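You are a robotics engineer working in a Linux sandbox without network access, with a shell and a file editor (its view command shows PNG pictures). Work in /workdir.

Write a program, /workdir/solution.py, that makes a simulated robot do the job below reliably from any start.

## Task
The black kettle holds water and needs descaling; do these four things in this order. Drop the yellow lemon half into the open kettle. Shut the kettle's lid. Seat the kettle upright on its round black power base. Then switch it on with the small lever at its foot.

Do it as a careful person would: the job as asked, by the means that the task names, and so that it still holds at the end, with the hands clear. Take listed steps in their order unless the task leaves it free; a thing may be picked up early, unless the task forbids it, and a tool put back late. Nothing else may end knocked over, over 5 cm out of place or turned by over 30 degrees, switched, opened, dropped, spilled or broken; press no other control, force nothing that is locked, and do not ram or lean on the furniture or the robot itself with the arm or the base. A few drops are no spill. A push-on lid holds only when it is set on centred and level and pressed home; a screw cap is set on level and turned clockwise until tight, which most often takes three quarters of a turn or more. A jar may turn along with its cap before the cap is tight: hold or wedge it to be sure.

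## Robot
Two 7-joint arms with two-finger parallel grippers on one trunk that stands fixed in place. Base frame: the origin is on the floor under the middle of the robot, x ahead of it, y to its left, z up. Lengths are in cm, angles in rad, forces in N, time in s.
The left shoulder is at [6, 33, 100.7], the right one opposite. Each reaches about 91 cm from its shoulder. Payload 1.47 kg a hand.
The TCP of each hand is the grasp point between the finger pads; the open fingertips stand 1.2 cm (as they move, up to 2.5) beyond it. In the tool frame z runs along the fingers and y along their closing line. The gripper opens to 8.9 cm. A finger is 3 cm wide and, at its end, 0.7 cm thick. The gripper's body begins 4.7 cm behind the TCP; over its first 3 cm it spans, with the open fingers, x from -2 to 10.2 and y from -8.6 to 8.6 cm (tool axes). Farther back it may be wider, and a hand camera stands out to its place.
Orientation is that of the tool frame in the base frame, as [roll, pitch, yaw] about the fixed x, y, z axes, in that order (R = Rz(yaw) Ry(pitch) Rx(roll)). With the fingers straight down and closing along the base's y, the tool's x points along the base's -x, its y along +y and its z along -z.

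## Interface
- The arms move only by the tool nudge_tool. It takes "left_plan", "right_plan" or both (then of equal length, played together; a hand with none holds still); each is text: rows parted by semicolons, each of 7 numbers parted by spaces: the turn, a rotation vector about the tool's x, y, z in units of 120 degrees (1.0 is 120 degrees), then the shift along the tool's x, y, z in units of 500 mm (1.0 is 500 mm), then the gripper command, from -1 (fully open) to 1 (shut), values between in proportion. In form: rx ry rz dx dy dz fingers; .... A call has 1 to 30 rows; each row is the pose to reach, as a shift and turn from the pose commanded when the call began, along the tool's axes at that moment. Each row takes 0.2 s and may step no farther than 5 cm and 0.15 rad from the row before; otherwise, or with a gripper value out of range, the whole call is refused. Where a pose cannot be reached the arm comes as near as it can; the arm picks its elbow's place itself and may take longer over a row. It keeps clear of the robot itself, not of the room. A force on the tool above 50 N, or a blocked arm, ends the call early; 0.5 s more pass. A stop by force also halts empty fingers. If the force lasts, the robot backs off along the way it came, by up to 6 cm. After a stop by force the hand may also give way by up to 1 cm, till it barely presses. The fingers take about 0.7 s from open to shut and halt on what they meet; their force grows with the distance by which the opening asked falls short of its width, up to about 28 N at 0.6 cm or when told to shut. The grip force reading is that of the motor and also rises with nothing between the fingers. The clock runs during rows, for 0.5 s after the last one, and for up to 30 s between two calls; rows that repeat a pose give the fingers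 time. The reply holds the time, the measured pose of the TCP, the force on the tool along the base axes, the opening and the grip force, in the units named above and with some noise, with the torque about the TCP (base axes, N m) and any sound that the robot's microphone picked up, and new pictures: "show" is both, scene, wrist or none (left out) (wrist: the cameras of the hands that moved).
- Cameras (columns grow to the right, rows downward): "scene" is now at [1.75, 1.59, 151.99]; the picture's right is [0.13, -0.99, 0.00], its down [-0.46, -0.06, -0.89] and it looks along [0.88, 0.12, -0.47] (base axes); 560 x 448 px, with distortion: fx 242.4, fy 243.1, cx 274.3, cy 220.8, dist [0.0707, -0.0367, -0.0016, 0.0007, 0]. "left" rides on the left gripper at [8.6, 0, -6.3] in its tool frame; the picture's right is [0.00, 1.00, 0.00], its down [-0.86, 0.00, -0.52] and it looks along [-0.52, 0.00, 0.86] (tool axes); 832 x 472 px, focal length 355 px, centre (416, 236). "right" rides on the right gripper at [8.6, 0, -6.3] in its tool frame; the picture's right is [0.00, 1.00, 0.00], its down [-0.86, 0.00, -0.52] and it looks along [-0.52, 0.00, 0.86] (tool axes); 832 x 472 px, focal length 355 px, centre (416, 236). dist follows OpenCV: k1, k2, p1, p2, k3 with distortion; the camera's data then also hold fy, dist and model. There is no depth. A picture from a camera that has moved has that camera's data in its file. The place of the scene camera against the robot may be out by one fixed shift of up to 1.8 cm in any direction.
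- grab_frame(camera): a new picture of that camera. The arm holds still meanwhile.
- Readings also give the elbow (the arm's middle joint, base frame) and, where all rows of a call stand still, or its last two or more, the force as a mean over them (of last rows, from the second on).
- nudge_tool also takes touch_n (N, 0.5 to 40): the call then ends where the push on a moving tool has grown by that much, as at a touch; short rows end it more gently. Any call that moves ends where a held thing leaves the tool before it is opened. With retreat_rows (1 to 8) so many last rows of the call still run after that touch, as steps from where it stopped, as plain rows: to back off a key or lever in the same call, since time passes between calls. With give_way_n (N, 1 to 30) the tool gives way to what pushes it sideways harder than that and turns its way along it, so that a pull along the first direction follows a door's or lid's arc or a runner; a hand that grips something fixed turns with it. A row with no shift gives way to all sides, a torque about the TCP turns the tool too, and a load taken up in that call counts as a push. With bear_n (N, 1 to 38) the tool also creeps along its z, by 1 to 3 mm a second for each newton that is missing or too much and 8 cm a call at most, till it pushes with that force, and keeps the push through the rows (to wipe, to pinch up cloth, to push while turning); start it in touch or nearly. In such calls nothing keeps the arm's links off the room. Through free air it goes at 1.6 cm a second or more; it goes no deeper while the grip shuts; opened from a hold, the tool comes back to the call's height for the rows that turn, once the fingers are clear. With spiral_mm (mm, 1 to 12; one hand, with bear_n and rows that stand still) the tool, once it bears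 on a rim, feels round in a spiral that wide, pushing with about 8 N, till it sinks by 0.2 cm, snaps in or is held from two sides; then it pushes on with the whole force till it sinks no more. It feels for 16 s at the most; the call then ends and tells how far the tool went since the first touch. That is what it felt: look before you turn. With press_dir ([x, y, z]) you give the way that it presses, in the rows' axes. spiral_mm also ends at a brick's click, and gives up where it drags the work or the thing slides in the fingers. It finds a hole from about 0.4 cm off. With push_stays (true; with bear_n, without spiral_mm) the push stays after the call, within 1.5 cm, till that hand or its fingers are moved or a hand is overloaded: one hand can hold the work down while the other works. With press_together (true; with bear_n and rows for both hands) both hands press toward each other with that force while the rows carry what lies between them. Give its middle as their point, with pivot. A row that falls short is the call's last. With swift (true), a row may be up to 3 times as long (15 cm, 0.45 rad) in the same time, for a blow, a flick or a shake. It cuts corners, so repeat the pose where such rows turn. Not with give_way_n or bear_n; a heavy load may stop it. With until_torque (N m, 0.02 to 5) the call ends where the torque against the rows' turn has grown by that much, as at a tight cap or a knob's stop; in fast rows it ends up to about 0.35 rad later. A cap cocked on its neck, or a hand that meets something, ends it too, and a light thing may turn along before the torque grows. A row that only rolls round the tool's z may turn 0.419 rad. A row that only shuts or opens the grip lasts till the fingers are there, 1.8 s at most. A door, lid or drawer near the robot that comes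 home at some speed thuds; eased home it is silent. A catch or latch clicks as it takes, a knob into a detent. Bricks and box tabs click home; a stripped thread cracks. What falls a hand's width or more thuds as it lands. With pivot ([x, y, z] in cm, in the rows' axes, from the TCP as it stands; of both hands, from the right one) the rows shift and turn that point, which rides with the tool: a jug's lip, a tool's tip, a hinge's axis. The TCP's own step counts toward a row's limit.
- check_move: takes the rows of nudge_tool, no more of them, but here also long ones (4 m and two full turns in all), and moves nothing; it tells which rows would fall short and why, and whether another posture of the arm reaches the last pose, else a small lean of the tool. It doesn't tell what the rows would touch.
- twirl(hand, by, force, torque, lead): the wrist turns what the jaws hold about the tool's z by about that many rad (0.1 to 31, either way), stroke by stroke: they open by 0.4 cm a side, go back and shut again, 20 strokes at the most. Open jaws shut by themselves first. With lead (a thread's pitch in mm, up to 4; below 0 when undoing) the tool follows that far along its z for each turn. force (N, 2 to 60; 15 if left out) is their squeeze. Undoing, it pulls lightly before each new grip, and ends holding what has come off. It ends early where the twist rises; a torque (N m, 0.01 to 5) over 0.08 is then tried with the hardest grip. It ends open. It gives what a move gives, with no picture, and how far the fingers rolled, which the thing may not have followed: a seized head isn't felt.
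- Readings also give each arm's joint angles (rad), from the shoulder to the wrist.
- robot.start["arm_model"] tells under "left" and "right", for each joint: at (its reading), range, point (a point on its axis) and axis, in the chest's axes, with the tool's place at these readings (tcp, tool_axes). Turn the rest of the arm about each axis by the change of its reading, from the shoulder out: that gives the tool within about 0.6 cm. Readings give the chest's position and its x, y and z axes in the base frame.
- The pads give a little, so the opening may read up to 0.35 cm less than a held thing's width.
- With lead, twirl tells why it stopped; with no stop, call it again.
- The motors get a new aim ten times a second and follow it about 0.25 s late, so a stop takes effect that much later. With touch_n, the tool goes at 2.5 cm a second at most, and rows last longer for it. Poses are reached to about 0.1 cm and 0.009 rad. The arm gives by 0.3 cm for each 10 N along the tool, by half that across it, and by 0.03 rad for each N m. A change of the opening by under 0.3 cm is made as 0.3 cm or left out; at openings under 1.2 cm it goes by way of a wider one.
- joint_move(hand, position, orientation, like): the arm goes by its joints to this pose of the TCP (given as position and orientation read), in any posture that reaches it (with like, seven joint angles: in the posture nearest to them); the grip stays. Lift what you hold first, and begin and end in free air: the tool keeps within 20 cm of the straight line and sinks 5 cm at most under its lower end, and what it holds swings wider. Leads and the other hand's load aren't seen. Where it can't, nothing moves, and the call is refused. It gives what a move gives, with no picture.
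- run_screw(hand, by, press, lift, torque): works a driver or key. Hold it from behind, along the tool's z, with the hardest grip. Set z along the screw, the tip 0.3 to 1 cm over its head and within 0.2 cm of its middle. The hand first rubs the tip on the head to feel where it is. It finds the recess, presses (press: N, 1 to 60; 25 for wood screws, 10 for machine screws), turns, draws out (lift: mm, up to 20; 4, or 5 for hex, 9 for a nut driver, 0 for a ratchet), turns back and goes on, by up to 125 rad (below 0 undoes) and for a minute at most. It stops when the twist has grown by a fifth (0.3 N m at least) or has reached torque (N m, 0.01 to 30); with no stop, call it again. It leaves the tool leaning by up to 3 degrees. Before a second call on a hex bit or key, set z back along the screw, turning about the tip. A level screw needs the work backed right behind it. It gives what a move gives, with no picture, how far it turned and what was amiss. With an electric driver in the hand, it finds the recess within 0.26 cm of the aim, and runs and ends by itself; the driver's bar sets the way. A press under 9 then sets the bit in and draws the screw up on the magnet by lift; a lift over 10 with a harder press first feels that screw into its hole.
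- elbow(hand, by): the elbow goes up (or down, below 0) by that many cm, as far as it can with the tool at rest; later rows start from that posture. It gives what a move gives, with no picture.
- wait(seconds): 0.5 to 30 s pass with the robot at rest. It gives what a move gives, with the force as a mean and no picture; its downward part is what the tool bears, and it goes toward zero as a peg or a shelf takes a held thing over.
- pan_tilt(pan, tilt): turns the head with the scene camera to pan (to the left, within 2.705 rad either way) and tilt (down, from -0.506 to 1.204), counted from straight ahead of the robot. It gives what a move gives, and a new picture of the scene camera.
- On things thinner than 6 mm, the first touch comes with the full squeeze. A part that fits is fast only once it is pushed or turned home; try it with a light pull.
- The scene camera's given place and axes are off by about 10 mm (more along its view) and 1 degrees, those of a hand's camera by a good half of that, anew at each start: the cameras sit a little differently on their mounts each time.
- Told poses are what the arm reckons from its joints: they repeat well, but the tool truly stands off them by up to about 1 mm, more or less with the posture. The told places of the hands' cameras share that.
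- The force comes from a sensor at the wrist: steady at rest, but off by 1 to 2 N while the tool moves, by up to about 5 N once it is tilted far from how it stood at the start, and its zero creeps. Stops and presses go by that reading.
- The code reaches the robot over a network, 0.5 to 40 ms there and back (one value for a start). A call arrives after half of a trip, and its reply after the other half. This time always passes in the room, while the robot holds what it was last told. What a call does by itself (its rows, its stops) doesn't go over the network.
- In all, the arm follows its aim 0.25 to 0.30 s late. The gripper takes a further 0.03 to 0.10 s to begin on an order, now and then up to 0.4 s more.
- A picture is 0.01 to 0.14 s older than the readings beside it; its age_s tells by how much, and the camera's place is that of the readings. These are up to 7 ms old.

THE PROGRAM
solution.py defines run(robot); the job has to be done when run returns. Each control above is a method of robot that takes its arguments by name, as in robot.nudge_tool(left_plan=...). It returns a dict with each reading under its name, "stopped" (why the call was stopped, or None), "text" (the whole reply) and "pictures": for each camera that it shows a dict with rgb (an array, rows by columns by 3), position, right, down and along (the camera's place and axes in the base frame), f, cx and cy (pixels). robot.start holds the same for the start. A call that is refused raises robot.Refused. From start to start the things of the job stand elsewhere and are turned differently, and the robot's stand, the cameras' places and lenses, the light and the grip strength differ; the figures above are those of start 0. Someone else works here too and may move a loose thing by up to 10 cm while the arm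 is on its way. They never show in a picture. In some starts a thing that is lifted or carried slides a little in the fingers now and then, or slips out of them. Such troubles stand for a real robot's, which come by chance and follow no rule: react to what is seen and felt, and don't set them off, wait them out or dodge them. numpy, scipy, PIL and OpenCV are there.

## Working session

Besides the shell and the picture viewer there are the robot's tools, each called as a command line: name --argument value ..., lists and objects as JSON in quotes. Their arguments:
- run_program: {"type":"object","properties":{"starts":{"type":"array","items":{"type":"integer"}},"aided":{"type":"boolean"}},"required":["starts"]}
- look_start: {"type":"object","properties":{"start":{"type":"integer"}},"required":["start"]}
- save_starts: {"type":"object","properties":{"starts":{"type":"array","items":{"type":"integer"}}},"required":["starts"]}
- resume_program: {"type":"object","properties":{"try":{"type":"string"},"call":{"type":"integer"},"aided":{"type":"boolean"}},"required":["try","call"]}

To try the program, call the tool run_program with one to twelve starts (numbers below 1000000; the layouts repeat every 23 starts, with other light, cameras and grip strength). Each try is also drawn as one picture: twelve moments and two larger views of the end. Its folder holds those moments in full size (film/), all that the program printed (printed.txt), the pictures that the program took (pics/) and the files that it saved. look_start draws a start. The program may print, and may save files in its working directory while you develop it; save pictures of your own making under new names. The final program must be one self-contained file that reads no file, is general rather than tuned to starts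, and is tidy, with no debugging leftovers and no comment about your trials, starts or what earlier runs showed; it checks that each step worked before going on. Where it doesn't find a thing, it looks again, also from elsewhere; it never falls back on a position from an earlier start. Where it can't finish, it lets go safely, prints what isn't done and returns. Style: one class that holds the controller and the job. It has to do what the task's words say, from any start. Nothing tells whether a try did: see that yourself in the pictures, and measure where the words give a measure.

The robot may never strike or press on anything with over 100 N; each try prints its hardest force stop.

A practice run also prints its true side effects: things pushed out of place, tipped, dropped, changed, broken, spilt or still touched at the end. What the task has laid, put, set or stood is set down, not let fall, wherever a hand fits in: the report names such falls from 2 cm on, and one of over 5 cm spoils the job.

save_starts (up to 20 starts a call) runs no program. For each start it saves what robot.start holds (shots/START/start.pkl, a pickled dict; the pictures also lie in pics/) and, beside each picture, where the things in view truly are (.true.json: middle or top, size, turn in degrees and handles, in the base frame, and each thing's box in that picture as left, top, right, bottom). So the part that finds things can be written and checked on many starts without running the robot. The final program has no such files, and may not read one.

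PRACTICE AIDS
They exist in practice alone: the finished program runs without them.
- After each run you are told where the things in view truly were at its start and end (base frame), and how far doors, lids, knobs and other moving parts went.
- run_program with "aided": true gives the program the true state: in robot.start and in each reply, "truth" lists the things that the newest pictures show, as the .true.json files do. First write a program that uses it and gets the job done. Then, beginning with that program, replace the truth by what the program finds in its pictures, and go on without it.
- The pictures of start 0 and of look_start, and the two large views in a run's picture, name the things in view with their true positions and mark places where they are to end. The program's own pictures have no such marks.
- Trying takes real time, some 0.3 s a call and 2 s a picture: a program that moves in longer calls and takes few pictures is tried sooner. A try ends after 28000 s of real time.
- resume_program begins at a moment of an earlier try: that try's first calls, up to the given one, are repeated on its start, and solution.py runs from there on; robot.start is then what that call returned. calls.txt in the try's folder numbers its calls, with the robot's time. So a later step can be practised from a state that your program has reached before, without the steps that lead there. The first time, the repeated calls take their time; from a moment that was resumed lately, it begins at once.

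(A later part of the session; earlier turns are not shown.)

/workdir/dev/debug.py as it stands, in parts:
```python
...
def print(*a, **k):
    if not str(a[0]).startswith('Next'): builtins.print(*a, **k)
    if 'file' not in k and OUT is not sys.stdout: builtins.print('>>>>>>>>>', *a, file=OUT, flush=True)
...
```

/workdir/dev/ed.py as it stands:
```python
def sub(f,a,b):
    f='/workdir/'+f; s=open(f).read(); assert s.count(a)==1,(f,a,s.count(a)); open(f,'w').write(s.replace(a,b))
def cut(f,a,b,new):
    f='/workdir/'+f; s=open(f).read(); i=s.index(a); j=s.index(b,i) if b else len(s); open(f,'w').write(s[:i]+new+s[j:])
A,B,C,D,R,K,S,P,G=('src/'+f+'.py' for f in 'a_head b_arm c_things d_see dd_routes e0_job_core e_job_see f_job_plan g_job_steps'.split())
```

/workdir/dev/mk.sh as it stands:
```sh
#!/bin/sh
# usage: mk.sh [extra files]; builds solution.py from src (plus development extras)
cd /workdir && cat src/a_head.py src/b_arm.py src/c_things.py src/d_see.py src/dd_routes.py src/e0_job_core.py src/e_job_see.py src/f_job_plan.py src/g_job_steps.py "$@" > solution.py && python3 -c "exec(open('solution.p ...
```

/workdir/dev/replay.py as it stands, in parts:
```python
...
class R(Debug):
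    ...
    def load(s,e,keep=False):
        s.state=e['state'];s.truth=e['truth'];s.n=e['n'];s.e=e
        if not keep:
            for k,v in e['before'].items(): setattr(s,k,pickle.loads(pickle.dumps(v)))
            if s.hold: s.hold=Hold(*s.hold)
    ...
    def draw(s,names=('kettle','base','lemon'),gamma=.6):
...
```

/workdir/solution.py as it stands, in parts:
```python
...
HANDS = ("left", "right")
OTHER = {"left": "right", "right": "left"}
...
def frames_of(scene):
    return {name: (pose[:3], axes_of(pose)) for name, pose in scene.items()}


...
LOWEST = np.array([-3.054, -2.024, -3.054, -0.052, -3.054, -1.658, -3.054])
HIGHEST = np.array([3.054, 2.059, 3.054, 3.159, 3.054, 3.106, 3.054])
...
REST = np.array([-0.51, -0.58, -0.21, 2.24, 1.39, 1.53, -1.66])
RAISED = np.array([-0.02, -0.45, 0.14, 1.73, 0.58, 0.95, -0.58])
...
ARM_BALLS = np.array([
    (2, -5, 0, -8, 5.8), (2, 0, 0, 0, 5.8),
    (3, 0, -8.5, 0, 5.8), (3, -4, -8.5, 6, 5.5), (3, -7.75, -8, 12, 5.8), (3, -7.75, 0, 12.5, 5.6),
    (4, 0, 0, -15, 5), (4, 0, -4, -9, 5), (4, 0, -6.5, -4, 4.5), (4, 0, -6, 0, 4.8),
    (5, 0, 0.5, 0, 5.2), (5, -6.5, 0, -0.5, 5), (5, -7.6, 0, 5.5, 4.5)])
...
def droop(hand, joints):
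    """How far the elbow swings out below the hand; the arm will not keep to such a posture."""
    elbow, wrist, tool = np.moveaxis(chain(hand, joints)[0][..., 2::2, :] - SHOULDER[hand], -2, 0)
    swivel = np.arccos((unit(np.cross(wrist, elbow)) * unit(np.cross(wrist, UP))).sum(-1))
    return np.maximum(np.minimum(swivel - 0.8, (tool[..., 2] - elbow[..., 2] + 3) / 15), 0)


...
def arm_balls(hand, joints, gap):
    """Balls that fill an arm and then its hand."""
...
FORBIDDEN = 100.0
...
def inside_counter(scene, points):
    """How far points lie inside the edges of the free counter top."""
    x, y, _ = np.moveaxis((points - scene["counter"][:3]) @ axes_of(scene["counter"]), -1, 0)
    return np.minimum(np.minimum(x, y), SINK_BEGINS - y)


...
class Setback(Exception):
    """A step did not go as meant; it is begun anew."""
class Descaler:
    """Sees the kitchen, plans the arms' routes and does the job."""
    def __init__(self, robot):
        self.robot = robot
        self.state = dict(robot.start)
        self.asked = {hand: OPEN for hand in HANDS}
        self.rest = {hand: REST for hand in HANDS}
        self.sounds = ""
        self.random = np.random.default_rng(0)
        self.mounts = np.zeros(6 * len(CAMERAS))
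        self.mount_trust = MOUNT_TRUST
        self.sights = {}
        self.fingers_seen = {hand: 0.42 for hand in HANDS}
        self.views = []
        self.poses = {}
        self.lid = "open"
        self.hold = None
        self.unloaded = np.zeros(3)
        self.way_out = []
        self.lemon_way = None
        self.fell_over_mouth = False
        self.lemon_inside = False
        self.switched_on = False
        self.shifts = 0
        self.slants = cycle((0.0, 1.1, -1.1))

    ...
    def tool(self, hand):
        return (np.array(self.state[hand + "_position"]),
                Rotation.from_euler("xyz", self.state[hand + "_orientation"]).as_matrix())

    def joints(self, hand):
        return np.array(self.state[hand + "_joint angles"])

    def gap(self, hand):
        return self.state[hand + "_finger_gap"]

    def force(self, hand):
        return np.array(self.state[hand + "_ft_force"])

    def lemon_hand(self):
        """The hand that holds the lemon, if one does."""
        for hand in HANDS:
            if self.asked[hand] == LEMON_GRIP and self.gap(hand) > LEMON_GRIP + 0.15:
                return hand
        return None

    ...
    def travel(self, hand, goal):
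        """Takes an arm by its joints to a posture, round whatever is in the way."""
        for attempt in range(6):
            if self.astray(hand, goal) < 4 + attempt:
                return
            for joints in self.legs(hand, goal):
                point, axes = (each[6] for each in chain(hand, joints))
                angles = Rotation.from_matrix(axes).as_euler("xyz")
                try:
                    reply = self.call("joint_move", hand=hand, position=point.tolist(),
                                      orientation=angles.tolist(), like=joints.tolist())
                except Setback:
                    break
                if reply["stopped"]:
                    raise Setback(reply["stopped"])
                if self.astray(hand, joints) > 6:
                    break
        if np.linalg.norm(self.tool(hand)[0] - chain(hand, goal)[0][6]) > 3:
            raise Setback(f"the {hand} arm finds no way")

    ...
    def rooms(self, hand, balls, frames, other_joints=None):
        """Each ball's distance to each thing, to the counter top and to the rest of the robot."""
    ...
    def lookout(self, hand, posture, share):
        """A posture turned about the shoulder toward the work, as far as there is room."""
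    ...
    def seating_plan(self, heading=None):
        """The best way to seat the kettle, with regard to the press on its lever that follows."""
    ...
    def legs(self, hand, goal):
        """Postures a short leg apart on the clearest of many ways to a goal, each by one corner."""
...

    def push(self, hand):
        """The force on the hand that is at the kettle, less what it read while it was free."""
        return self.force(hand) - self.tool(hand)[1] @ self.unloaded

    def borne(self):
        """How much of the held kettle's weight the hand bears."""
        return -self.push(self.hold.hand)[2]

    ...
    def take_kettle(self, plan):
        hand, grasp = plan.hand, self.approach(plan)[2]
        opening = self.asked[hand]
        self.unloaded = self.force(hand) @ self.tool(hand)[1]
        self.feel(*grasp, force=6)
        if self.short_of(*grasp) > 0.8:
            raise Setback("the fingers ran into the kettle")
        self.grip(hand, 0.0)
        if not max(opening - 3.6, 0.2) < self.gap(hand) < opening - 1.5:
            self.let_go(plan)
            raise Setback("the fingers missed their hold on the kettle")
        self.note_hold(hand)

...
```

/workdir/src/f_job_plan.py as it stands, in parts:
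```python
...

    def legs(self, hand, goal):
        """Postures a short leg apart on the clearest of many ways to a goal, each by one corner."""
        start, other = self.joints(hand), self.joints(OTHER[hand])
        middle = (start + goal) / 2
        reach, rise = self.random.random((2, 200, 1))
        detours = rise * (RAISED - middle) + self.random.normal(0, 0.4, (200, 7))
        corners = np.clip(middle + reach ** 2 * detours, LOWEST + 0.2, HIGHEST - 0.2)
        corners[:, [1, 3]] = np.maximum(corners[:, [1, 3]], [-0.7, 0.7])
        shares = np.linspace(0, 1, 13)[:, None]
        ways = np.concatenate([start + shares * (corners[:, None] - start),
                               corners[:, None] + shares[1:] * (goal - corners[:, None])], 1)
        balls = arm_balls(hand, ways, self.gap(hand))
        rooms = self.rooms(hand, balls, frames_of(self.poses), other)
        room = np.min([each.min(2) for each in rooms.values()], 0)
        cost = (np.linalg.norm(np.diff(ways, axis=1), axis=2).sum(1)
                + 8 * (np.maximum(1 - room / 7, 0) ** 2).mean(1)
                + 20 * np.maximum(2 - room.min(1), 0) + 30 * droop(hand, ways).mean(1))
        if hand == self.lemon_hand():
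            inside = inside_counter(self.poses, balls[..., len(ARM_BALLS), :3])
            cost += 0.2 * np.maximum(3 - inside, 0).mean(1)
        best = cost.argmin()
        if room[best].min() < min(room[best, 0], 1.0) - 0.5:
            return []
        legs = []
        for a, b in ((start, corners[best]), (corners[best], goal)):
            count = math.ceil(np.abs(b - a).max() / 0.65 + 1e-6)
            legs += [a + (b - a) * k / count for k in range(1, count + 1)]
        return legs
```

```bash
cd /workdir && cat > dev/q33.py <<'E'
import pickle,sys,glob,numpy as np
from scipy.spatial.transform import Rotation as Rt
np.set_printoptions(precision=1, suppress=True, linewidth=190)
def data(f,h):
    calls=pickle.load(open(f,'rb')); out=[]
    for n,c,k,s in calls:
        if c=='joint_move' and k['hand']==h or c=='pan_tilt':
            out.append((n,s['clock'],Rt.from_euler('xyz',s[h+'_orientation']).as_matrix(),np.array(s[h+'_ft_force']),np.array(s[h+'_joint angles']),np.array(s[h+'_position'])))
    return out
def fit(D,terms):
    A=[];y=[]
    for n,t,R,F,q,p in D:
        A.append(np.hstack([T(t,R,q) for T in terms])); y.append(F)
    A=np.vstack(A); y=np.hstack(y); x=np.linalg.lstsq(A,y,rcond=None)[0]; r=y-A@x
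    return x,r.reshape(-1,3)
I=lambda t,R,q:np.eye(3); Z=lambda t,R,q:np.eye(3)[:,2:]; RR=lambda t,R,q:R; RT=lambda t,R,q:R*t/200; IT=lambda t,R,q:np.eye(3)*t/200
if __name__=='__main__':
  for f in sorted(glob.glob(f'runs/{sys.argv[1]}*/calls.pkl')):
    for h in ('left','right'):
        D=data(f,h)
        if len(D)<20: continue
        print(f.split('/')[1],h[0],len(D),' '.join('%.2f'%fit(D,T)[1].std() for T in ([I],[RR],[Z,RR],[I,RR],[I,RR,RT],[I,RR,IT],[I,RR,IT,RT])),fit(D,[I,RR,IT,RT])[0])
E
python3 dev/q33.py 045; python3 - <<'E'
import sys; sys.path.insert(0,'/workdir/dev'); import os; os.chdir('/workdir')
from q33 import *
for n,t,R,F,q,p in data('runs/045_start274/calls.pkl','left'): print(n,'%.0f'%t,F,'tool',F@R,'z',R[:,2],'x',R[:,0],q)
E
```

```text
045_start245 r 49 0.52 0.55 0.51 0.43 0.42 0.42 0.36 [-0.5  1.4  0.1 -0.5  0.1 -0.4 -0.  -1.2 -0.8  0.6 -1.2  0.1]
045_start253 l 21 0.22 0.29 0.24 0.17 0.17 0.16 0.16 [-0.   0.6 -0.4  0.3 -0.4 -0.1  0.2  0.4 -0.2  0.3  0.3 -0. ]
045_start253 r 29 0.47 0.64 0.63 0.39 0.39 0.39 0.32 [-1.8 -1.3  0.5  0.3  1.4  0.4  4.6 -5.3  1.8 -1.7 -7.1  1.4]
045_start256 l 30 0.21 0.25 0.25 0.20 0.20 0.20 0.20 [ 0.4  0.6 -0.1  0.3 -0.2  0.3  0.1 -0.1  0.  -0.2  0.1 -0.2]
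045_start256 r 36 0.31 0.30 0.29 0.29 0.29 0.28 0.28 [ 0.2  0.2 -0.6  0.2  0.  -0.4 -0.5 -0.1  0.7 -0.5  0.3  0.4]
045_start258 l 27 0.41 0.47 0.41 0.39 0.32 0.31 0.30 [-0.1  0.2  1.2 -0.3 -0.   0.4  1.7 -0.4 -0.   0.1 -0.1 -1.3]
045_start258 r 27 0.22 0.24 0.23 0.21 0.20 0.21 0.20 [ 0.3  0.5 -0.2  0.1 -0.4 -0.5 -0.6 -0.4  0.5 -0.1  0.7  0.8]
045_start260 l 49 0.29 0.28 0.28 0.28 0.26 0.26 0.26 [-0.  -0.  -0.2 -0.  -0.   0.1  0.2  0.4  0.2 -0.1  0.   0.2]
045_start260 r 44 0.24 0.26 0.24 0.23 0.21 0.21 0.21 [ 0.1 -0.4  0.3  0.   0.2  0.1 -0.2  0.1  0.3 -0.2 -0.1  0. ]
045_start263 l 34 0.29 0.32 0.30 0.28 0.27 0.27 0.27 [-0.2 -0.2  0.4 -0.2 -0.1  0.2  0.1 -0.4 -0.5  0.2 -0.1 -0.5]
045_start263 r 55 0.43 0.39 0.37 0.32 0.32 0.32 0.32 [-0.4  0.3  0.3 -0.1  0.2  0.7  0.1  0.  -0.1 -0.1 -0.1 -0.1]
045_start267 l 36 1.05 1.08 0.98 0.78 0.72 0.72 0.71 [-1.5  0.8 -2.2  0.6 -0.4 -1.7 -0.5 -0.5  1.   0.2 -1.   0.2]
045_start267 r 27 0.28 0.30 0.29 0.26 0.25 0.24 0.23 [ 0.7 -0.1 -0.1 -0.2 -0.  -0.8 -0.8 -0.5 -0.6  0.6  0.6  0.5]
045_start268 r 55 0.24 0.25 0.24 0.23 0.22 0.22 0.22 [-0.1  0.1  0.2 -0.1  0.1  0.3 -0.1  0.  -0.1  0.2 -0.2 -0.2]
045_start269 l 35 0.18 0.21 0.21 0.18 0.17 0.16 0.16 [ 0.3  0.   0.  -0.   0.1 -0.   0.1  0.2  0.1 -0.1 -0.1  0.2]
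045_start269 r 37 0.29 0.28 0.28 0.28 0.27 0.26 0.26 [ 0.  -0.2 -0.3 -0.1  0.  -0.1 -0.2  0.5  0.4 -0.1  0.4  0. ]
045_start270 l 23 0.16 0.16 0.16 0.14 0.13 0.13 0.13 [ 0.3 -0.2 -0.2  0.1  0.3 -0.2  0.  -0.3 -0.1  0.  -0.2 -0.4]
045_start270 r 24 0.27 0.27 0.27 0.26 0.25 0.25 0.25 [-0.4  0.2  0.3 -0.2  0.4  0.4  0.8  0.5 -0.9  0.9 -0.6 -0.8]
045_start271 l 29 0.21 0.21 0.21 0.20 0.19 0.19 0.18 [-0.1  0.5  0.3 -0.   0.2  0.4  0.1 -0.4 -0.   0.2 -0.2 -0.3]
045_start271 r 38 0.41 0.60 0.48 0.36 0.34 0.35 0.33 [-1.2 -0.4 -1.8  0.8  0.6 -0.6  1.2 -1.7  1.  -0.9 -2.1  0.3]
045_start274 l 48 1.00 1.02 0.85 0.80 0.80 0.78 0.78 [ 0.7 -0.3  1.7 -0.4  1.   1.4 -0.4 -0.4 -0.5  0.2  0.1  0.2]
1 1 [-0.4 -0.1  0.5] tool [ 0.4  0.  -0.5] z [ 0.1 -0.2 -1. ] x [-0.8 -0.5  0.1] [ 0.7 -0.6 -0.3  1.5 -0.   2.1 -2.2]
2 3 [ 0.  -0.4  0.5] tool [ 0.5 -0.3 -0.3] z [ 0.2 -0.4 -0.9] x [-0.4 -0.9  0.2] [ 0.3 -0.5 -0.3  1.5  0.2  1.9 -1.9]
3 4 [ 0.4 -1.2  1.5] tool [ 1.8 -0.5 -0.5] z [ 0.5 -0.4 -0.8] x [ 0.1 -0.9  0.5] [-0.2 -0.4 -0.3  1.4  0.5  1.7 -1.6]
4 5 [ 0.9 -1.4  1.4] tool [2.1 0.2 0.6] z [ 0.7 -0.5 -0.5] x [ 0.3 -0.5  0.8] [-0.7 -0.5 -0.2  1.8  1.   1.6 -1.6]
5 6 [ 2.6 -2.   1.3] tool [1.5 1.6 2.8] z [ 1.  -0.2 -0.1] x [ 0.1 -0.   1. ] [-1.2 -0.6 -0.2  2.2  1.4  1.5 -1.7]
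10 13 [ 2.7 -2.   1.2] tool [1.4 1.6 2.9] z [ 1.  -0.2 -0.1] x [ 0.1 -0.   1. ] [-1.2 -0.6 -0.2  2.2  1.4  1.5 -1.7]
14 20 [ 1.2 -1.6  1.3] tool [1.  2.  0.9] z [ 0.8 -0.4 -0.5] x [0.6 0.4 0.7] [-1.  -0.4 -0.3  2.1  1.   1.5 -1.1]
15 22 [ 0.1 -0.9  1.1] tool [-0.4  1.3 -0.4] z [ 0.4 -0.5 -0.8] x [0.8 0.6 0.1] [-0.8 -0.2 -0.2  2.   0.6  1.5 -0.5]
16 23 [-0.4  0.3  0.5] tool [-0.2 -0.4 -0.6] z [-0.  -0.4 -0.9] x [ 0.6  0.8 -0.3] [-0.8 -0.  -0.1  1.9  0.2  1.6  0.1]
17 25 [-0.3  0.4 -0.5] tool [ 0.4 -0.2  0.6] z [-0.4 -0.  -0.9] x [ 0.2  1.  -0.1] [-0.7  0.1 -0.   1.8 -0.2  1.6  0.7]
18 26 [ 0.5  1.1 -1. ] tool [0.5 1.2 0.9] z [-0.5  0.4 -0.8] x [-0.1  0.9  0.5] [-0.5  0.2 -0.   1.7 -0.6  1.6  1.4]
19 28 [ 1.8  0.9 -1.2] tool [-1.1  2.   0.4] z [-0.5  0.7 -0.5] x [-0.3  0.4  0.9] [-0.3  0.4 -0.1  1.5 -1.   1.6  2. ]
31 41 [ 2.   0.3 -1.5] tool [-1.1  2.   1.1] z [-0.1  0.7 -0.7] x [-0.1  0.7  0.7] [-0.3  0.1  0.   1.6 -0.8  1.4  1.6]
32 43 [ 1.8 -1.3 -0.8] tool [-1.2  2.   0.5] z [ 0.3  0.6 -0.7] x [0.2 0.7 0.7] [-0.2 -0.2  0.2  1.5 -0.6  1.4  1.2]
33 44 [ 1.6 -1.3 -0.1] tool [0.1 2.  0.2] z [ 0.5  0.5 -0.7] x [0.5 0.5 0.7] [-0.1 -0.3  0.4  1.6 -0.5  1.4  1.1]
52 60 [ 0.9 -1.3  0.6] tool [ 0.7  1.5 -0.4] z [ 0.4  0.2 -0.9] x [0.8 0.3 0.5] [-0.1 -0.2  0.4  1.5 -0.2  1.5  0.6]
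53 61 [ 0.  -1.1  0.8] tool [ 0.5  1.1 -0.6] z [ 0.4 -0.1 -0.9] x [ 0.9 -0.2  0.4] [-0.1 -0.2  0.3  1.4  0.1  1.6  0.1]
54 62 [ 0.  -0.5  0.8] tool [ 0.7  0.5 -0.5] z [ 0.3 -0.4 -0.9] x [ 0.7 -0.6  0.5] [-0.1 -0.2  0.3  1.3  0.4  1.6 -0.4]
55 64 [ 0.5 -1.   1.1] tool [1.3 0.8 0.1] z [ 0.6 -0.5 -0.6] x [ 0.6 -0.2  0.8] [-0.7 -0.4  0.   1.8  0.9  1.6 -1. ]
56 66 [ 3.2 -1.9  0.8] tool [1.  2.  3.1] z [ 1.   0.  -0.1] x [0.1 0.  1. ] [-1.3 -0.6 -0.3  2.2  1.4  1.5 -1.7]
60 71 [ 3.1 -2.2  1.4] tool [1.6 2.3 2.9] z [ 1.   0.  -0.1] x [0.1 0.  1. ] [-1.3 -0.6 -0.3  2.2  1.4  1.5 -1.7]
65 81 [ 0.8 -1.4  1. ] tool [1.6 1.  0.4] z [ 0.7 -0.3 -0.6] x [ 0.6 -0.2  0.8] [-0.8 -0.2 -0.1  1.6  0.8  1.5 -1.3]
66 82 [ 0.7 -0.8  1.4] tool [ 1.7  0.2 -0.3] z [ 0.6 -0.4 -0.7] x [ 0.6 -0.4  0.7] [-0.5 -0.2  0.   1.5  0.7  1.5 -1.1]
76 93 [ 0.2 -1.   1. ] tool [ 0.9  1.1 -0. ] z [ 0.6 -0.5 -0.6] x [ 0.7 -0.1  0.7] [-0.6 -0.3 -0.1  2.1  0.9  1.3 -1.3]
77 94 [ 1.3 -1.7  1.2] tool [1.4 1.6 1.2] z [ 0.9 -0.3 -0.4] x [0.4 0.1 0.9] [-1.  -0.4 -0.1  2.2  1.1  1.4 -1.5]
78 96 [ 3.1 -2.4  0.9] tool [1.1 2.5 3. ] z [ 1.   0.  -0.1] x [0.1 0.  1. ] [-1.3 -0.6 -0.3  2.2  1.4  1.5 -1.7]
80 99 [ 3.2 -2.3  1.2] tool [1.4 2.4 3.1] z [ 1.   0.  -0.1] x [0.1 0.  1. ] [-1.3 -0.6 -0.3  2.2  1.4  1.5 -1.7]
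85 106 [ 1.8 -1.9  1.2] tool [1.1 2.5 1. ] z [ 0.8 -0.1 -0.5] x [0.5 0.4 0.8] [-1.1 -0.4 -0.3  2.1  0.9  1.3 -1.1]
86 107 [ 0.9 -2.1  0.6] tool [-0.2  2.4 -0. ] z [ 0.5 -0.  -0.9] x [0.7 0.5 0.4] [-0.8 -0.3 -0.3  2.   0.4  1.1 -0.6]
87 108 [ 0.9 -1.   0.1] tool [ 0.1  1.3 -0.1] z [ 0.3  0.3 -0.9] x [0.7 0.6 0.4] [-0.5 -0.1 -0.2  1.9 -0.   0.9 -0.1]
88 110 [ 1.4 -1.3 -0.1] tool [ 0.4  1.9 -0.2] z [ 0.3  0.5 -0.8] x [0.7 0.4 0.6] [-0.4  0.1 -0.1  1.8 -0.5  0.8  0.5]
89 111 [ 3.3 -2.1  0.1] tool [0.9 3.8 0.6] z [ 0.6  0.7 -0.4] x [0.4 0.2 0.9] [-0.  -0.1 -0.5  1.9 -1.   0.4  0.9]
90 112 [ 3.3 -2.1  0.4] tool [0.5 3.4 1.8] z [ 0.9  0.5 -0.2] x [0.1 0.1 1. ] [ 0.2 -0.3 -0.7  2.  -1.5  0.   1.4]
91 114 [ 2.6 -2.1  1. ] tool [0.8 2.6 2.2] z [ 1.   0.1 -0.2] x [0.2 0.3 0.9] [ 0.4 -0.4 -0.9  2.  -1.9 -0.3  1.8]
92 115 [ 1.7 -2.1  1.4] tool [1.  2.4 1.6] z [ 0.9 -0.3 -0.4] x [0.5 0.4 0.8] [ 0.6 -0.6 -1.1  2.1 -2.4 -0.7  2.2]
193 248 [ 0.7  0.2 -0.9] tool [-0.7  0.8  0.5] z [-0.4  0.5 -0.7] x [-0.3  0.7  0.7] [-0.   0.2 -0.3  1.6 -0.6  1.6  1.8]
194 250 [ 0.   0.2 -0.6] tool [0.1 0.2 0.6] z [-0.4  0.1 -0.9] x [-0.1  1.   0.2] [-0.1  0.1 -0.3  1.7 -0.2  1.6  1.3]
195 251 [-0.7  0.2 -0.1] tool [ 0.1 -0.7  0.2] z [-0.2 -0.3 -0.9] x [ 0.2  0.9 -0.3] [-0.2  0.  -0.3  1.8  0.1  1.6  0.7]
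196 252 [-0.8 -0.2  0.1] tool [-0.7 -0.5 -0. ] z [ 0.1 -0.6 -0.8] x [ 0.6  0.7 -0.4] [-0.5 -0.1 -0.1  2.   0.5  1.6  0.2]
197 254 [ 0.  -1.   0.8] tool [-0.6  1.1  0. ] z [ 0.5 -0.6 -0.7] x [0.8 0.6 0.1] [-0.8 -0.3 -0.1  2.   0.8  1.6 -0.4]
198 256 [ 1.2 -2.1  0.9] tool [0.2 2.2 1.4] z [ 0.9 -0.3 -0.4] x [0.5 0.5 0.7] [-1.1 -0.4 -0.2  2.1  1.1  1.6 -1. ]
199 257 [ 2.7 -2.5  0.5] tool [0.7 2.6 2.6] z [ 1.   0.  -0.1] x [0.1 0.  1. ] [-1.3 -0.6 -0.3  2.2  1.4  1.5 -1.7]
200 258 [ 2.8 -2.4  0.7] tool [0.9 2.5 2.7] z [ 1.   0.  -0.1] x [0.1 0.  1. ] [-1.3 -0.6 -0.3  2.2  1.4  1.5 -1.7]
205 263 [ 1.2 -2.4  0.7] tool [0.8 2.6 0.7] z [ 0.8 -0.1 -0.6] x [0.6 0.2 0.8] [-1.1 -0.2 -0.1  1.9  1.   1.2 -1.3]
206 264 [ 1.1 -2.4  0.6] tool [ 0.5  2.6 -0.3] z [ 0.6  0.2 -0.7] x [0.7 0.3 0.7] [-0.9  0.2 -0.1  1.7  0.7  0.7 -1. ]
220 279 [ 0.9 -2.2 -0.1] tool [0.2 2.2 0.9] z [ 0.8 -0.1 -0.6] x [0.6 0.1 0.8] [-1.  -0.2 -0.1  2.   0.9  1.1 -1.4]
221 281 [ 2.5 -3.   0.9] tool [1.  3.1 2.4] z [ 1.   0.  -0.1] x [0.1 0.  1. ] [-1.3 -0.6 -0.2  2.2  1.4  1.5 -1.7]
223 283 [ 2.8 -2.5  0.6] tool [0.8 2.6 2.7] z [ 1.   0.  -0.1] x [0.1 0.  1. ] [-1.3 -0.6 -0.3  2.2  1.4  1.5 -1.7]
```

```bash
cd /workdir && python3 - <<'E'
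import sys,glob; sys.path.insert(0,'/workdir/dev')
from q33 import *
AZ=lambda t,R,q:np.kron(np.eye(3),R[:,2]); AX=lambda t,R,q:np.kron(np.eye(3),R[:,0]); AU=lambda t,R,q:R@np.kron(np.eye(3),R[2]); BU=lambda t,R,q:np.kron(np.eye(3),R[2])
for f in sorted(glob.glob('runs/0[34]*/calls.pkl')):
    for h in ('left','right'):
        D=data(f,h)
        if len(D)<35 or fit(D,[I])[1].std()<0.6: continue
        print(f.split('/')[1],h[0],len(D),' '.join('%.2f'%fit(D,T)[1].std() for T in ([I],[I,AZ],[I,AX],[RR,AU],[I,BU],[I,AZ,IT],[I,AZ,AX])),fit(D,[I,AZ,IT])[0])
E
```

```text
031_start34 r 46 1.01 0.23 0.63 0.58 0.57 0.23 0.22 [ 2.7  1.2 -2.5 -1.2 -1.8  2.7 -2.8  1.6  1.2 -1.7 -1.6 -2.3 -0.1  0.1  0.2]
031_start55 r 57 0.74 0.19 0.36 0.53 0.33 0.17 0.16 [ 0.5 -0.3 -1.1  2.2  1.2  0.3 -0.6  0.1 -0.4 -0.4 -0.8 -1.   0.  -0.2  0.3]
031_start79 r 58 0.73 0.23 0.56 0.55 0.56 0.21 0.22 [ 0.  -2.1 -0.7  0.3  1.1  0.3  0.4 -0.1 -1.9 -0.8 -1.  -0.4  0.3  0.1  0.2]
032_start100 r 42 0.67 0.24 0.47 0.50 0.50 0.23 0.23 [-1.4  1.8  0.4  1.2 -1.1 -1.1 -0.9  0.8  1.9 -0.7 -1.   0.4 -0.1 -0.4  0.2]
032_start92 r 42 0.79 0.18 0.45 0.82 0.50 0.17 0.17 [-0.2  2.9  0.1 -2.2  1.9 -0.3 -0.4  1.2  2.9 -0.1  0.4  0.  -0.3  0.2 -0.1]
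032_start95 l 41 0.81 0.17 0.62 0.53 0.61 0.16 0.16 [-1.4 -2.5 -0.4  0.2  1.4 -1.3 -1.6 -3.3 -2.3  2.  -1.9 -0.   0.1 -0.1  0. ]
032_start95 r 68 1.11 0.33 0.72 0.57 0.62 0.32 0.33 [-0.  -0.  -1.3  0.9 -2.8 -0.2  1.   2.2  0.1 -0.4 -0.  -1.1 -0.3  0.1 -0.1]
032_start99 l 48 0.72 0.28 0.50 0.52 0.41 0.27 0.27 [-0.1 -0.1  0.8 -0.5  1.6 -0.5  1.1  1.   0.1 -0.2 -0.4  0.6 -0.3 -0.  -0.1]
033_start101 r 66 1.04 0.27 0.59 0.76 0.72 0.20 0.24 [ 0.   3.3  0.9  2.  -0.3  0.   1.  -1.5  3.3 -0.9  1.7  1.3  0.3 -0.7 -0.2]
034_start118 l 35 0.92 0.26 0.32 0.56 0.34 0.22 0.24 [ 4.   0.8  1.   0.4 -2.3  4.7 -0.2  0.2  0.6 -0.7 -1.6  0.9 -0.4  0.  -0.3]
034_start122 l 54 0.63 0.28 0.45 0.43 0.40 0.27 0.26 [-0.2  0.2 -0.5  0.9  0.8 -0.4 -0.1  0.8  0.3 -0.9  1.  -0.5  0.   0.   0.2]
034_start148 r 52 1.24 0.28 0.72 0.66 0.54 0.25 0.26 [-1.2 -0.7  3.4 -1.3 -0.2 -1.6 -1.5 -1.4 -0.9 -1.9  1.5  3.4 -0.4 -0.1  0.3]
034_start55 r 52 0.70 0.21 0.34 0.56 0.36 0.19 0.19 [ 0.1 -0.2 -1.4  2.7  1.3  0.2 -0.7  0.1 -0.2 -0.4 -0.7 -1.2  0.  -0.1  0.4]
038_start18 r 44 1.60 0.25 0.95 1.00 1.30 0.25 0.23 [ 1.9 -1.4 -3.3 -2.4 -1.2  1.7  4.1 -2.  -1.  -3.2  1.3 -2.9 -0.  -0.  -0.1]
039_start18 r 36 1.41 0.24 0.69 0.75 0.93 0.23 0.24 [ 2.  -1.5 -4.  -2.4 -1.2  1.7  4.2 -1.9 -1.1 -2.8  1.4 -3.5  0.3 -0.   0.3]
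045_start267 l 36 1.05 0.17 0.49 0.69 0.58 0.16 0.16 [-0.6  0.6 -3.2 -1.6  1.5 -0.6  1.6 -1.2  0.6  3.7  1.  -3.1 -0.  -0.1  0.1]
045_start274 l 48 1.00 0.26 0.58 0.58 0.60 0.21 0.25 [ 2.3  0.6 -0.1  0.9  1.7  2.3 -2.5 -0.7  0.7  1.2 -1.1 -0.2 -0.3 -0.4 -0.3]
```

```bash
cd /workdir && python3 - <<'E'
import pickle,glob,numpy as np
from scipy.spatial.transform import Rotation as Rt
old=[];new={l:[] for l in (0.01,0.03,0.1,0.3)};const=[]
for f in sorted(glob.glob('runs/0[34]*/calls.pkl')):
    calls=pickle.load(open(f,'rb'))
    for h in ('left','right'):
        idle=[];pre=None
        for i,(n,c,k,s) in enumerate(calls):
            R=Rt.from_euler('xyz',s[h+'_orientation']).as_matrix();F=np.array(s[h+'_ft_force'])
            if pre is None and c=='nudge_tool' and F[2]<-9 and s[h+'_finger_gap']<6:
                j=max(j for j in range(i) if calls[j][2].get('touch_n')==6)-1; sp=calls[j][3]
                pre=(Rt.from_euler('xyz',sp[h+'_orientation']).as_matrix(),np.array(sp[h+'_ft_force']))
            if c=='joint_move' and k['hand']==h:
                if pre is not None:
                    sp=calls[i-1][3]; R2=Rt.from_euler('xyz',sp[h+'_orientation']).as_matrix();F2=np.array(sp[h+'_ft_force'])
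                    old.append(np.linalg.norm(F2-R2@pre[0].T@pre[1])); const.append(np.linalg.norm(F2-pre[1]))
                    last=np.r_[pre[0][:,2],pre[1]]; d,fo=np.hsplit(np.array(idle)-last,2)
                    for l in new: new[l].append(np.linalg.norm(F2-last[3:]-(R2[:,2]-last[:3])@np.linalg.solve(d.T@d+l*np.eye(3),d.T@fo)))
                    pre=None
                idle.append(np.r_[R[:,2],F])
q=lambda a:np.percentile(a,[50,90,97,100]).round(2)
print(len(old),'old',q(old),'const',q(const))
for l in new: print(l,q(new[l]))
E
```

```text
131 old [ 0.54  1.48  2.92 14.75] const [ 0.46  1.44  3.   14.73]
0.01 [ 0.38  0.66  0.87 14.64]
0.03 [ 0.38  0.65  0.86 14.64]
0.1 [ 0.38  0.65  1.01 14.65]
0.3 [ 0.39  0.66  1.04 14.65]
```

```bash
cd /workdir && cat > /tmp/e.py <<'E'
exec(open('/workdir/dev/ed.py').read())
sub(K,'''        self.unloaded = np.zeros(3)
''','''        self.idle = {hand: [] for hand in HANDS}
''')
sub(K,'''    def lemon_hand(self):''','''    def tare(self, hand):
        """Notes where a hand points in free air, and what its force sensor reads meanwhile."""
        self.idle[hand].append(np.r_[self.tool(hand)[1][:, 2], self.force(hand)])

    def push(self, hand):
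        """The force on a hand, less what its sensor reads in free air when it points that way."""
        last = self.idle[hand][-1]
        ways, forces = np.hsplit(self.idle[hand] - last, 2)
        slope = np.linalg.solve(ways.T @ ways + 0.03 * np.eye(3), ways.T @ forces)
        return self.force(hand) - last[3:] - (self.tool(hand)[1][:, 2] - last[:3]) @ slope

    def lemon_hand(self):''')
sub(K,'''                    raise Setback(reply["stopped"])
''','''                    raise Setback(reply["stopped"])
                self.tare(hand)
''')
cut(G,'    def push(self, hand):','    def borne','')
sub(G,'''        self.unloaded = self.force(hand) @ self.tool(hand)[1]
''','''        self.tare(hand)
''')
E
python3 /tmp/e.py && dev/mk.sh && cat > /tmp/t.py <<'E'
import pickle
exec(open('/workdir/solution.py').read())
np.set_printoptions(precision=2, suppress=True, linewidth=190)
log=pickle.load(open('/workdir/runs/045_start263/log.pkl','rb'))
e=[e for e in log if e['n']==135][0]
class Rb: start=e['state']
t=Descaler(Rb); t.poses=e['before']['poses']; t.lid='shut'; t.rest={h:t.lookout(h,REST,1) for h in HANDS}
print(t.joints('right'))
for k in range(6):
    p=t.seating_plan(); n=sum(bool(t.legs(p.hand,p.joints)) for _ in range(5))
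    r=t.rooms(p.hand,arm_balls(p.hand,p.joints,7.4),frames_of(t.poses),t.joints(OTHER[p.hand]))
    print(p.hand,'%.1f'%p.cost,p.draw[0,:4],p.joints,n,{a:round(float(b.min()),1) for a,b in r.items()})
E
python3 /tmp/t.py
```

```text
1563 solution.py
[-0.46 -0.59 -0.25  2.24  1.38  1.5  -1.66]
right 1.2 [0.91 0.06 0.43 0.4 ] [-1.1   1.16  2.15  2.74 -2.35  1.78  2.36] 0 {'robot': 5.7, 'top': 11.7, 'kettle': 6.8, 'base': 35.3, 'counter': 27.2}
right 1.2 [0.96 0.16 0.4  0.39] [-1.12  1.13  2.19  2.72 -2.28  1.74  2.36] 3 {'robot': 5.4, 'top': 12.8, 'kettle': 6.8, 'base': 35.6, 'counter': 27.5}
right 1.2 [0.84 0.17 0.06 0.42] [-1.12  1.13  2.2   2.71 -2.27  1.74  2.36] 0 {'robot': 5.4, 'top': 12.9, 'kettle': 6.8, 'base': 35.6, 'counter': 27.5}
right 1.2 [0.81 0.19 0.68 0.41] [-1.13  1.12  2.21  2.71 -2.25  1.73  2.36] 1 {'robot': 5.4, 'top': 13.2, 'kettle': 6.8, 'base': 35.6, 'counter': 27.6}
right 1.2 [0.58 0.24 0.59 0.41] [-1.14  1.11  2.22  2.69 -2.22  1.71  2.36] 3 {'robot': 5.2, 'top': 13.5, 'kettle': 6.9, 'base': 35.7, 'counter': 27.8}
right 1.2 [0.62 0.13 0.69 0.4 ] [-1.11  1.14  2.18  2.72 -2.3   1.76  2.36] 0 {'robot': 5.5, 'top': 12.4, 'kettle': 6.8, 'base': 35.5, 'counter': 27.4}
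```

```bash
cd /workdir && cat > /tmp/e.py <<'E'
exec(open('/workdir/dev/ed.py').read())
cut(P,'    def legs(self, hand, goal):',None,'''    def way_cost(self, hand, ways):
        """Rates ways through postures; one may stay as close to things as it begins."""
        balls = arm_balls(hand, ways, self.gap(hand))
        rooms = self.rooms(hand, balls, frames_of(self.poses), self.joints(OTHER[hand]))
        room = np.min([each.min(2) for each in rooms.values()], 0)
        cost = (np.linalg.norm(np.diff(ways, axis=1), axis=2).sum(1)
                + 8 * (np.maximum(1 - room / 7, 0) ** 2).mean(1) + 30 * droop(hand, ways).mean(1)
                + 20 * np.maximum(2 - room.min(1), 0)
                + FORBIDDEN * (room.min(1) < np.minimum(room[:, 0], 1.0) - 0.5))
        if hand == self.lemon_hand():
            inside = inside_counter(self.poses, balls[..., len(ARM_BALLS), :3])
            cost += 0.2 * np.maximum(3 - inside, 0).mean(1)
        return cost

    def legs(self, hand, goal):
        """Postures a short leg apart on the clearest of many ways to a goal, each by one corner."""
        start, shares = self.joints(hand), np.linspace(0, 1, 13)[:, None]
        middle = (start + goal) / 2
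        reach, rise = self.random.random((2, 200, 1))
        detours = rise * (RAISED - middle) + self.random.normal(0, 0.4, (200, 7))
        corners = middle + reach ** 2 * detours
        for scatter in (0.3, 0.2, 0.1, 0.0):
            corners = np.clip(corners, LOWEST + 0.2, HIGHEST - 0.2)
            corners[:, [1, 3]] = np.maximum(corners[:, [1, 3]], [-0.7, 0.7])
            cost = self.way_cost(hand, np.concatenate(
                [start + shares * (corners[:, None] - start),
                 corners[:, None] + shares[1:] * (goal - corners[:, None])], 1))
            best = corners[np.argsort(cost)[:4]]
            corners = np.vstack([best, self.random.normal(np.repeat(best, 20, 0), scatter)])
        legs = []
        for a, b in ((start, best[0]), (best[0], goal)):
            count = math.ceil(np.abs(b - a).max() / 0.65 + 1e-6)
            legs += [a + (b - a) * k / count for k in range(1, count + 1)]
        return legs if cost.min() < FORBIDDEN else []

''')
E
tail -5 src/f_job_plan.py; head -3 src/g_job_steps.py; cp solution.py /tmp/old.py; python3 /tmp/e.py && dev/mk.sh && cat > /tmp/t.py <<'E'
import pickle,sys,glob,time
import numpy as np
np.set_printoptions(precision=1, suppress=True, linewidth=190)
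mods={}
for k,f in (('old','/tmp/old.py'),('new','/workdir/solution.py')):
    mods[k]={}; exec(open(f).read(),mods[k])
globals().update({k:v for k,v in mods['new'].items() if not k.startswith('__')})
res={'old':[],'new':[]}
for d in sorted(glob.glob('/workdir/runs/045_*'))[::1]:
    log=pickle.load(open(d+'/log.pkl','rb')); calls=pickle.load(open(d+'/calls.pkl','rb'))
    i=1
    while i<len(calls):
        if calls[i][1]=='joint_move':
            h=calls[i][2]['hand']; j=i
            while j+1<len(calls) and calls[j+1][1]=='joint_move' and calls[j+1][2]['hand']==h: j+=1
            nxt=[e for e in log if e['n']>calls[j][0]][0]
            if 'kettle' in nxt['before']['poses']:
              for k in mods:
                class Rb: start=dict(calls[i-1][3])
                t=mods[k]['Descaler'](Rb); t.poses=nxt['before']['poses']; t.lid=nxt['before']['lid']
                t0=time.time(); L=t.legs(h,np.array(calls[j][2]['like'])); dt=time.time()-t0
                if not L: res[k].append((-1,-1,0,dt,0)); continue
                W=np.array([t.joints(h)]+L); W=np.vstack([np.linspace(a,b,6) for a,b in zip(W,W[1:])])
                r=t.rooms(h,arm_balls(h,W,t.gap(h)),frames_of(t.poses),t.joints(OTHER[h])); r=np.min([x.min(1) for x in r.values()],0)
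                res[k].append((r.min(),r.min()-min(r[0],r[-1]),len(L),dt,np.abs(W[:,5]).min()))
            i=j
        i+=1
for k in res:
    a=np.array(res[k]); print(k,len(a),'room',np.percentile(a[:,0],[0,3,10,25,50]),'dip',np.percentile(a[:,1],[0,3,10,25,50]),'legs %.1f dt %.2f'%(a[:,2].mean(),a[:,3].mean()))
E
python3 /tmp/t.py
```

```text
        for a, b in ((start, corners[best]), (corners[best], goal)):
            count = math.ceil(np.abs(b - a).max() / 0.65 + 1e-6)
            legs += [a + (b - a) * k / count for k in range(1, count + 1)]
        return legs

    # ---------------------------------------------------------------- the job

    def route(self, plan):
1569 solution.py
old 140 room [-1.   2.   2.9  3.2  3.5] dip [-2.8 -1.  -0.4 -0.3  0. ] legs 3.7 dt 0.11
new 140 room [1.7 2.3 3.1 3.2 3.5] dip [-1.9 -0.4 -0.3 -0.3  0. ] legs 3.8 dt 0.23
```

```bash
cd /workdir && grep -n -B3 -A1 -- '--- the job' solution.py; python3 - <<'E'
import pickle,glob,numpy as np,collections
first=collections.defaultdict(list); n=0
for f in sorted(glob.glob('runs/0*/calls.pkl')):
    calls=pickle.load(open(f,'rb')); run=f.split('/')[1]; s0=int(run.split('start')[1]); last={}; n+=1
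    for k,c,a,s in calls:
        for t in s.get('truth') or []:
            p=t.get('centre') or t.get('top')
            if not p: continue
            nm=t['name']; p=np.array(p[:2])
            if nm in ('sponge','used highball glass','kettle base') or 'bottle' in nm or 'soap' in nm:
                if nm in last and np.linalg.norm(p-last[nm])>2: print(run,k,nm,last[nm],p)
            if nm not in last and c=='grab_frame' and k<20: first[s0%23,nm].append((run,p))
            last[nm]=p
print(n)
for key,v in first.items():
    m=np.median([p for _,p in v],0)
    for run,p in v:
        if np.linalg.norm(p-m)>1: print('first',key,run,p,m)
E
grep -l "has been moved" runs/*/printed.txt | tr '\n' ' '
```

```text
1266-            legs += [a + (b - a) * k / count for k in range(1, count + 1)]
1267-        return legs if cost.min() < FORBIDDEN else []
1268-
1269:    # ---------------------------------------------------------------- the job
1270-
020_start50 126 kettle base [94.5 19.7] [98.6 24. ]
020_start51 161 kettle base [84.7  0.9] [90.4  5.3]
020_start51 170 kettle base [90.4  5.4] [93.1  6.9]
033_start102 317 kettle base [ 91.7 -20.5] [ 91.3 -23.2]
035_start102 247 kettle base [ 90.4 -21. ] [ 90.3 -24.2]
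117
runs/020_start46/printed.txt runs/020_start50/printed.txt runs/020_start51/printed.txt runs/020_start52/printed.txt runs/020_start54/printed.txt runs/020_start55/printed.txt runs/032_start100/printed.txt runs/032_start92/printed.txt runs/032_start94/printed.txt runs/032_start95/printed.txt runs/032_start96/printed.txt runs/032_start98/printed.txt runs/033_start101/printed.txt runs/033_start102/printed.txt runs/033_start103/printed.txt runs/033_start115/printed.txt runs/033_start117/printed.txt runs/033_start119/printed.txt runs/033_start120/printed.txt runs/033_start47/printed.txt runs/040_start245/printed.txt 
```

```bash
cd /workdir && dev/mk.sh dev/debug.py
```

```text
1640 solution.py
```

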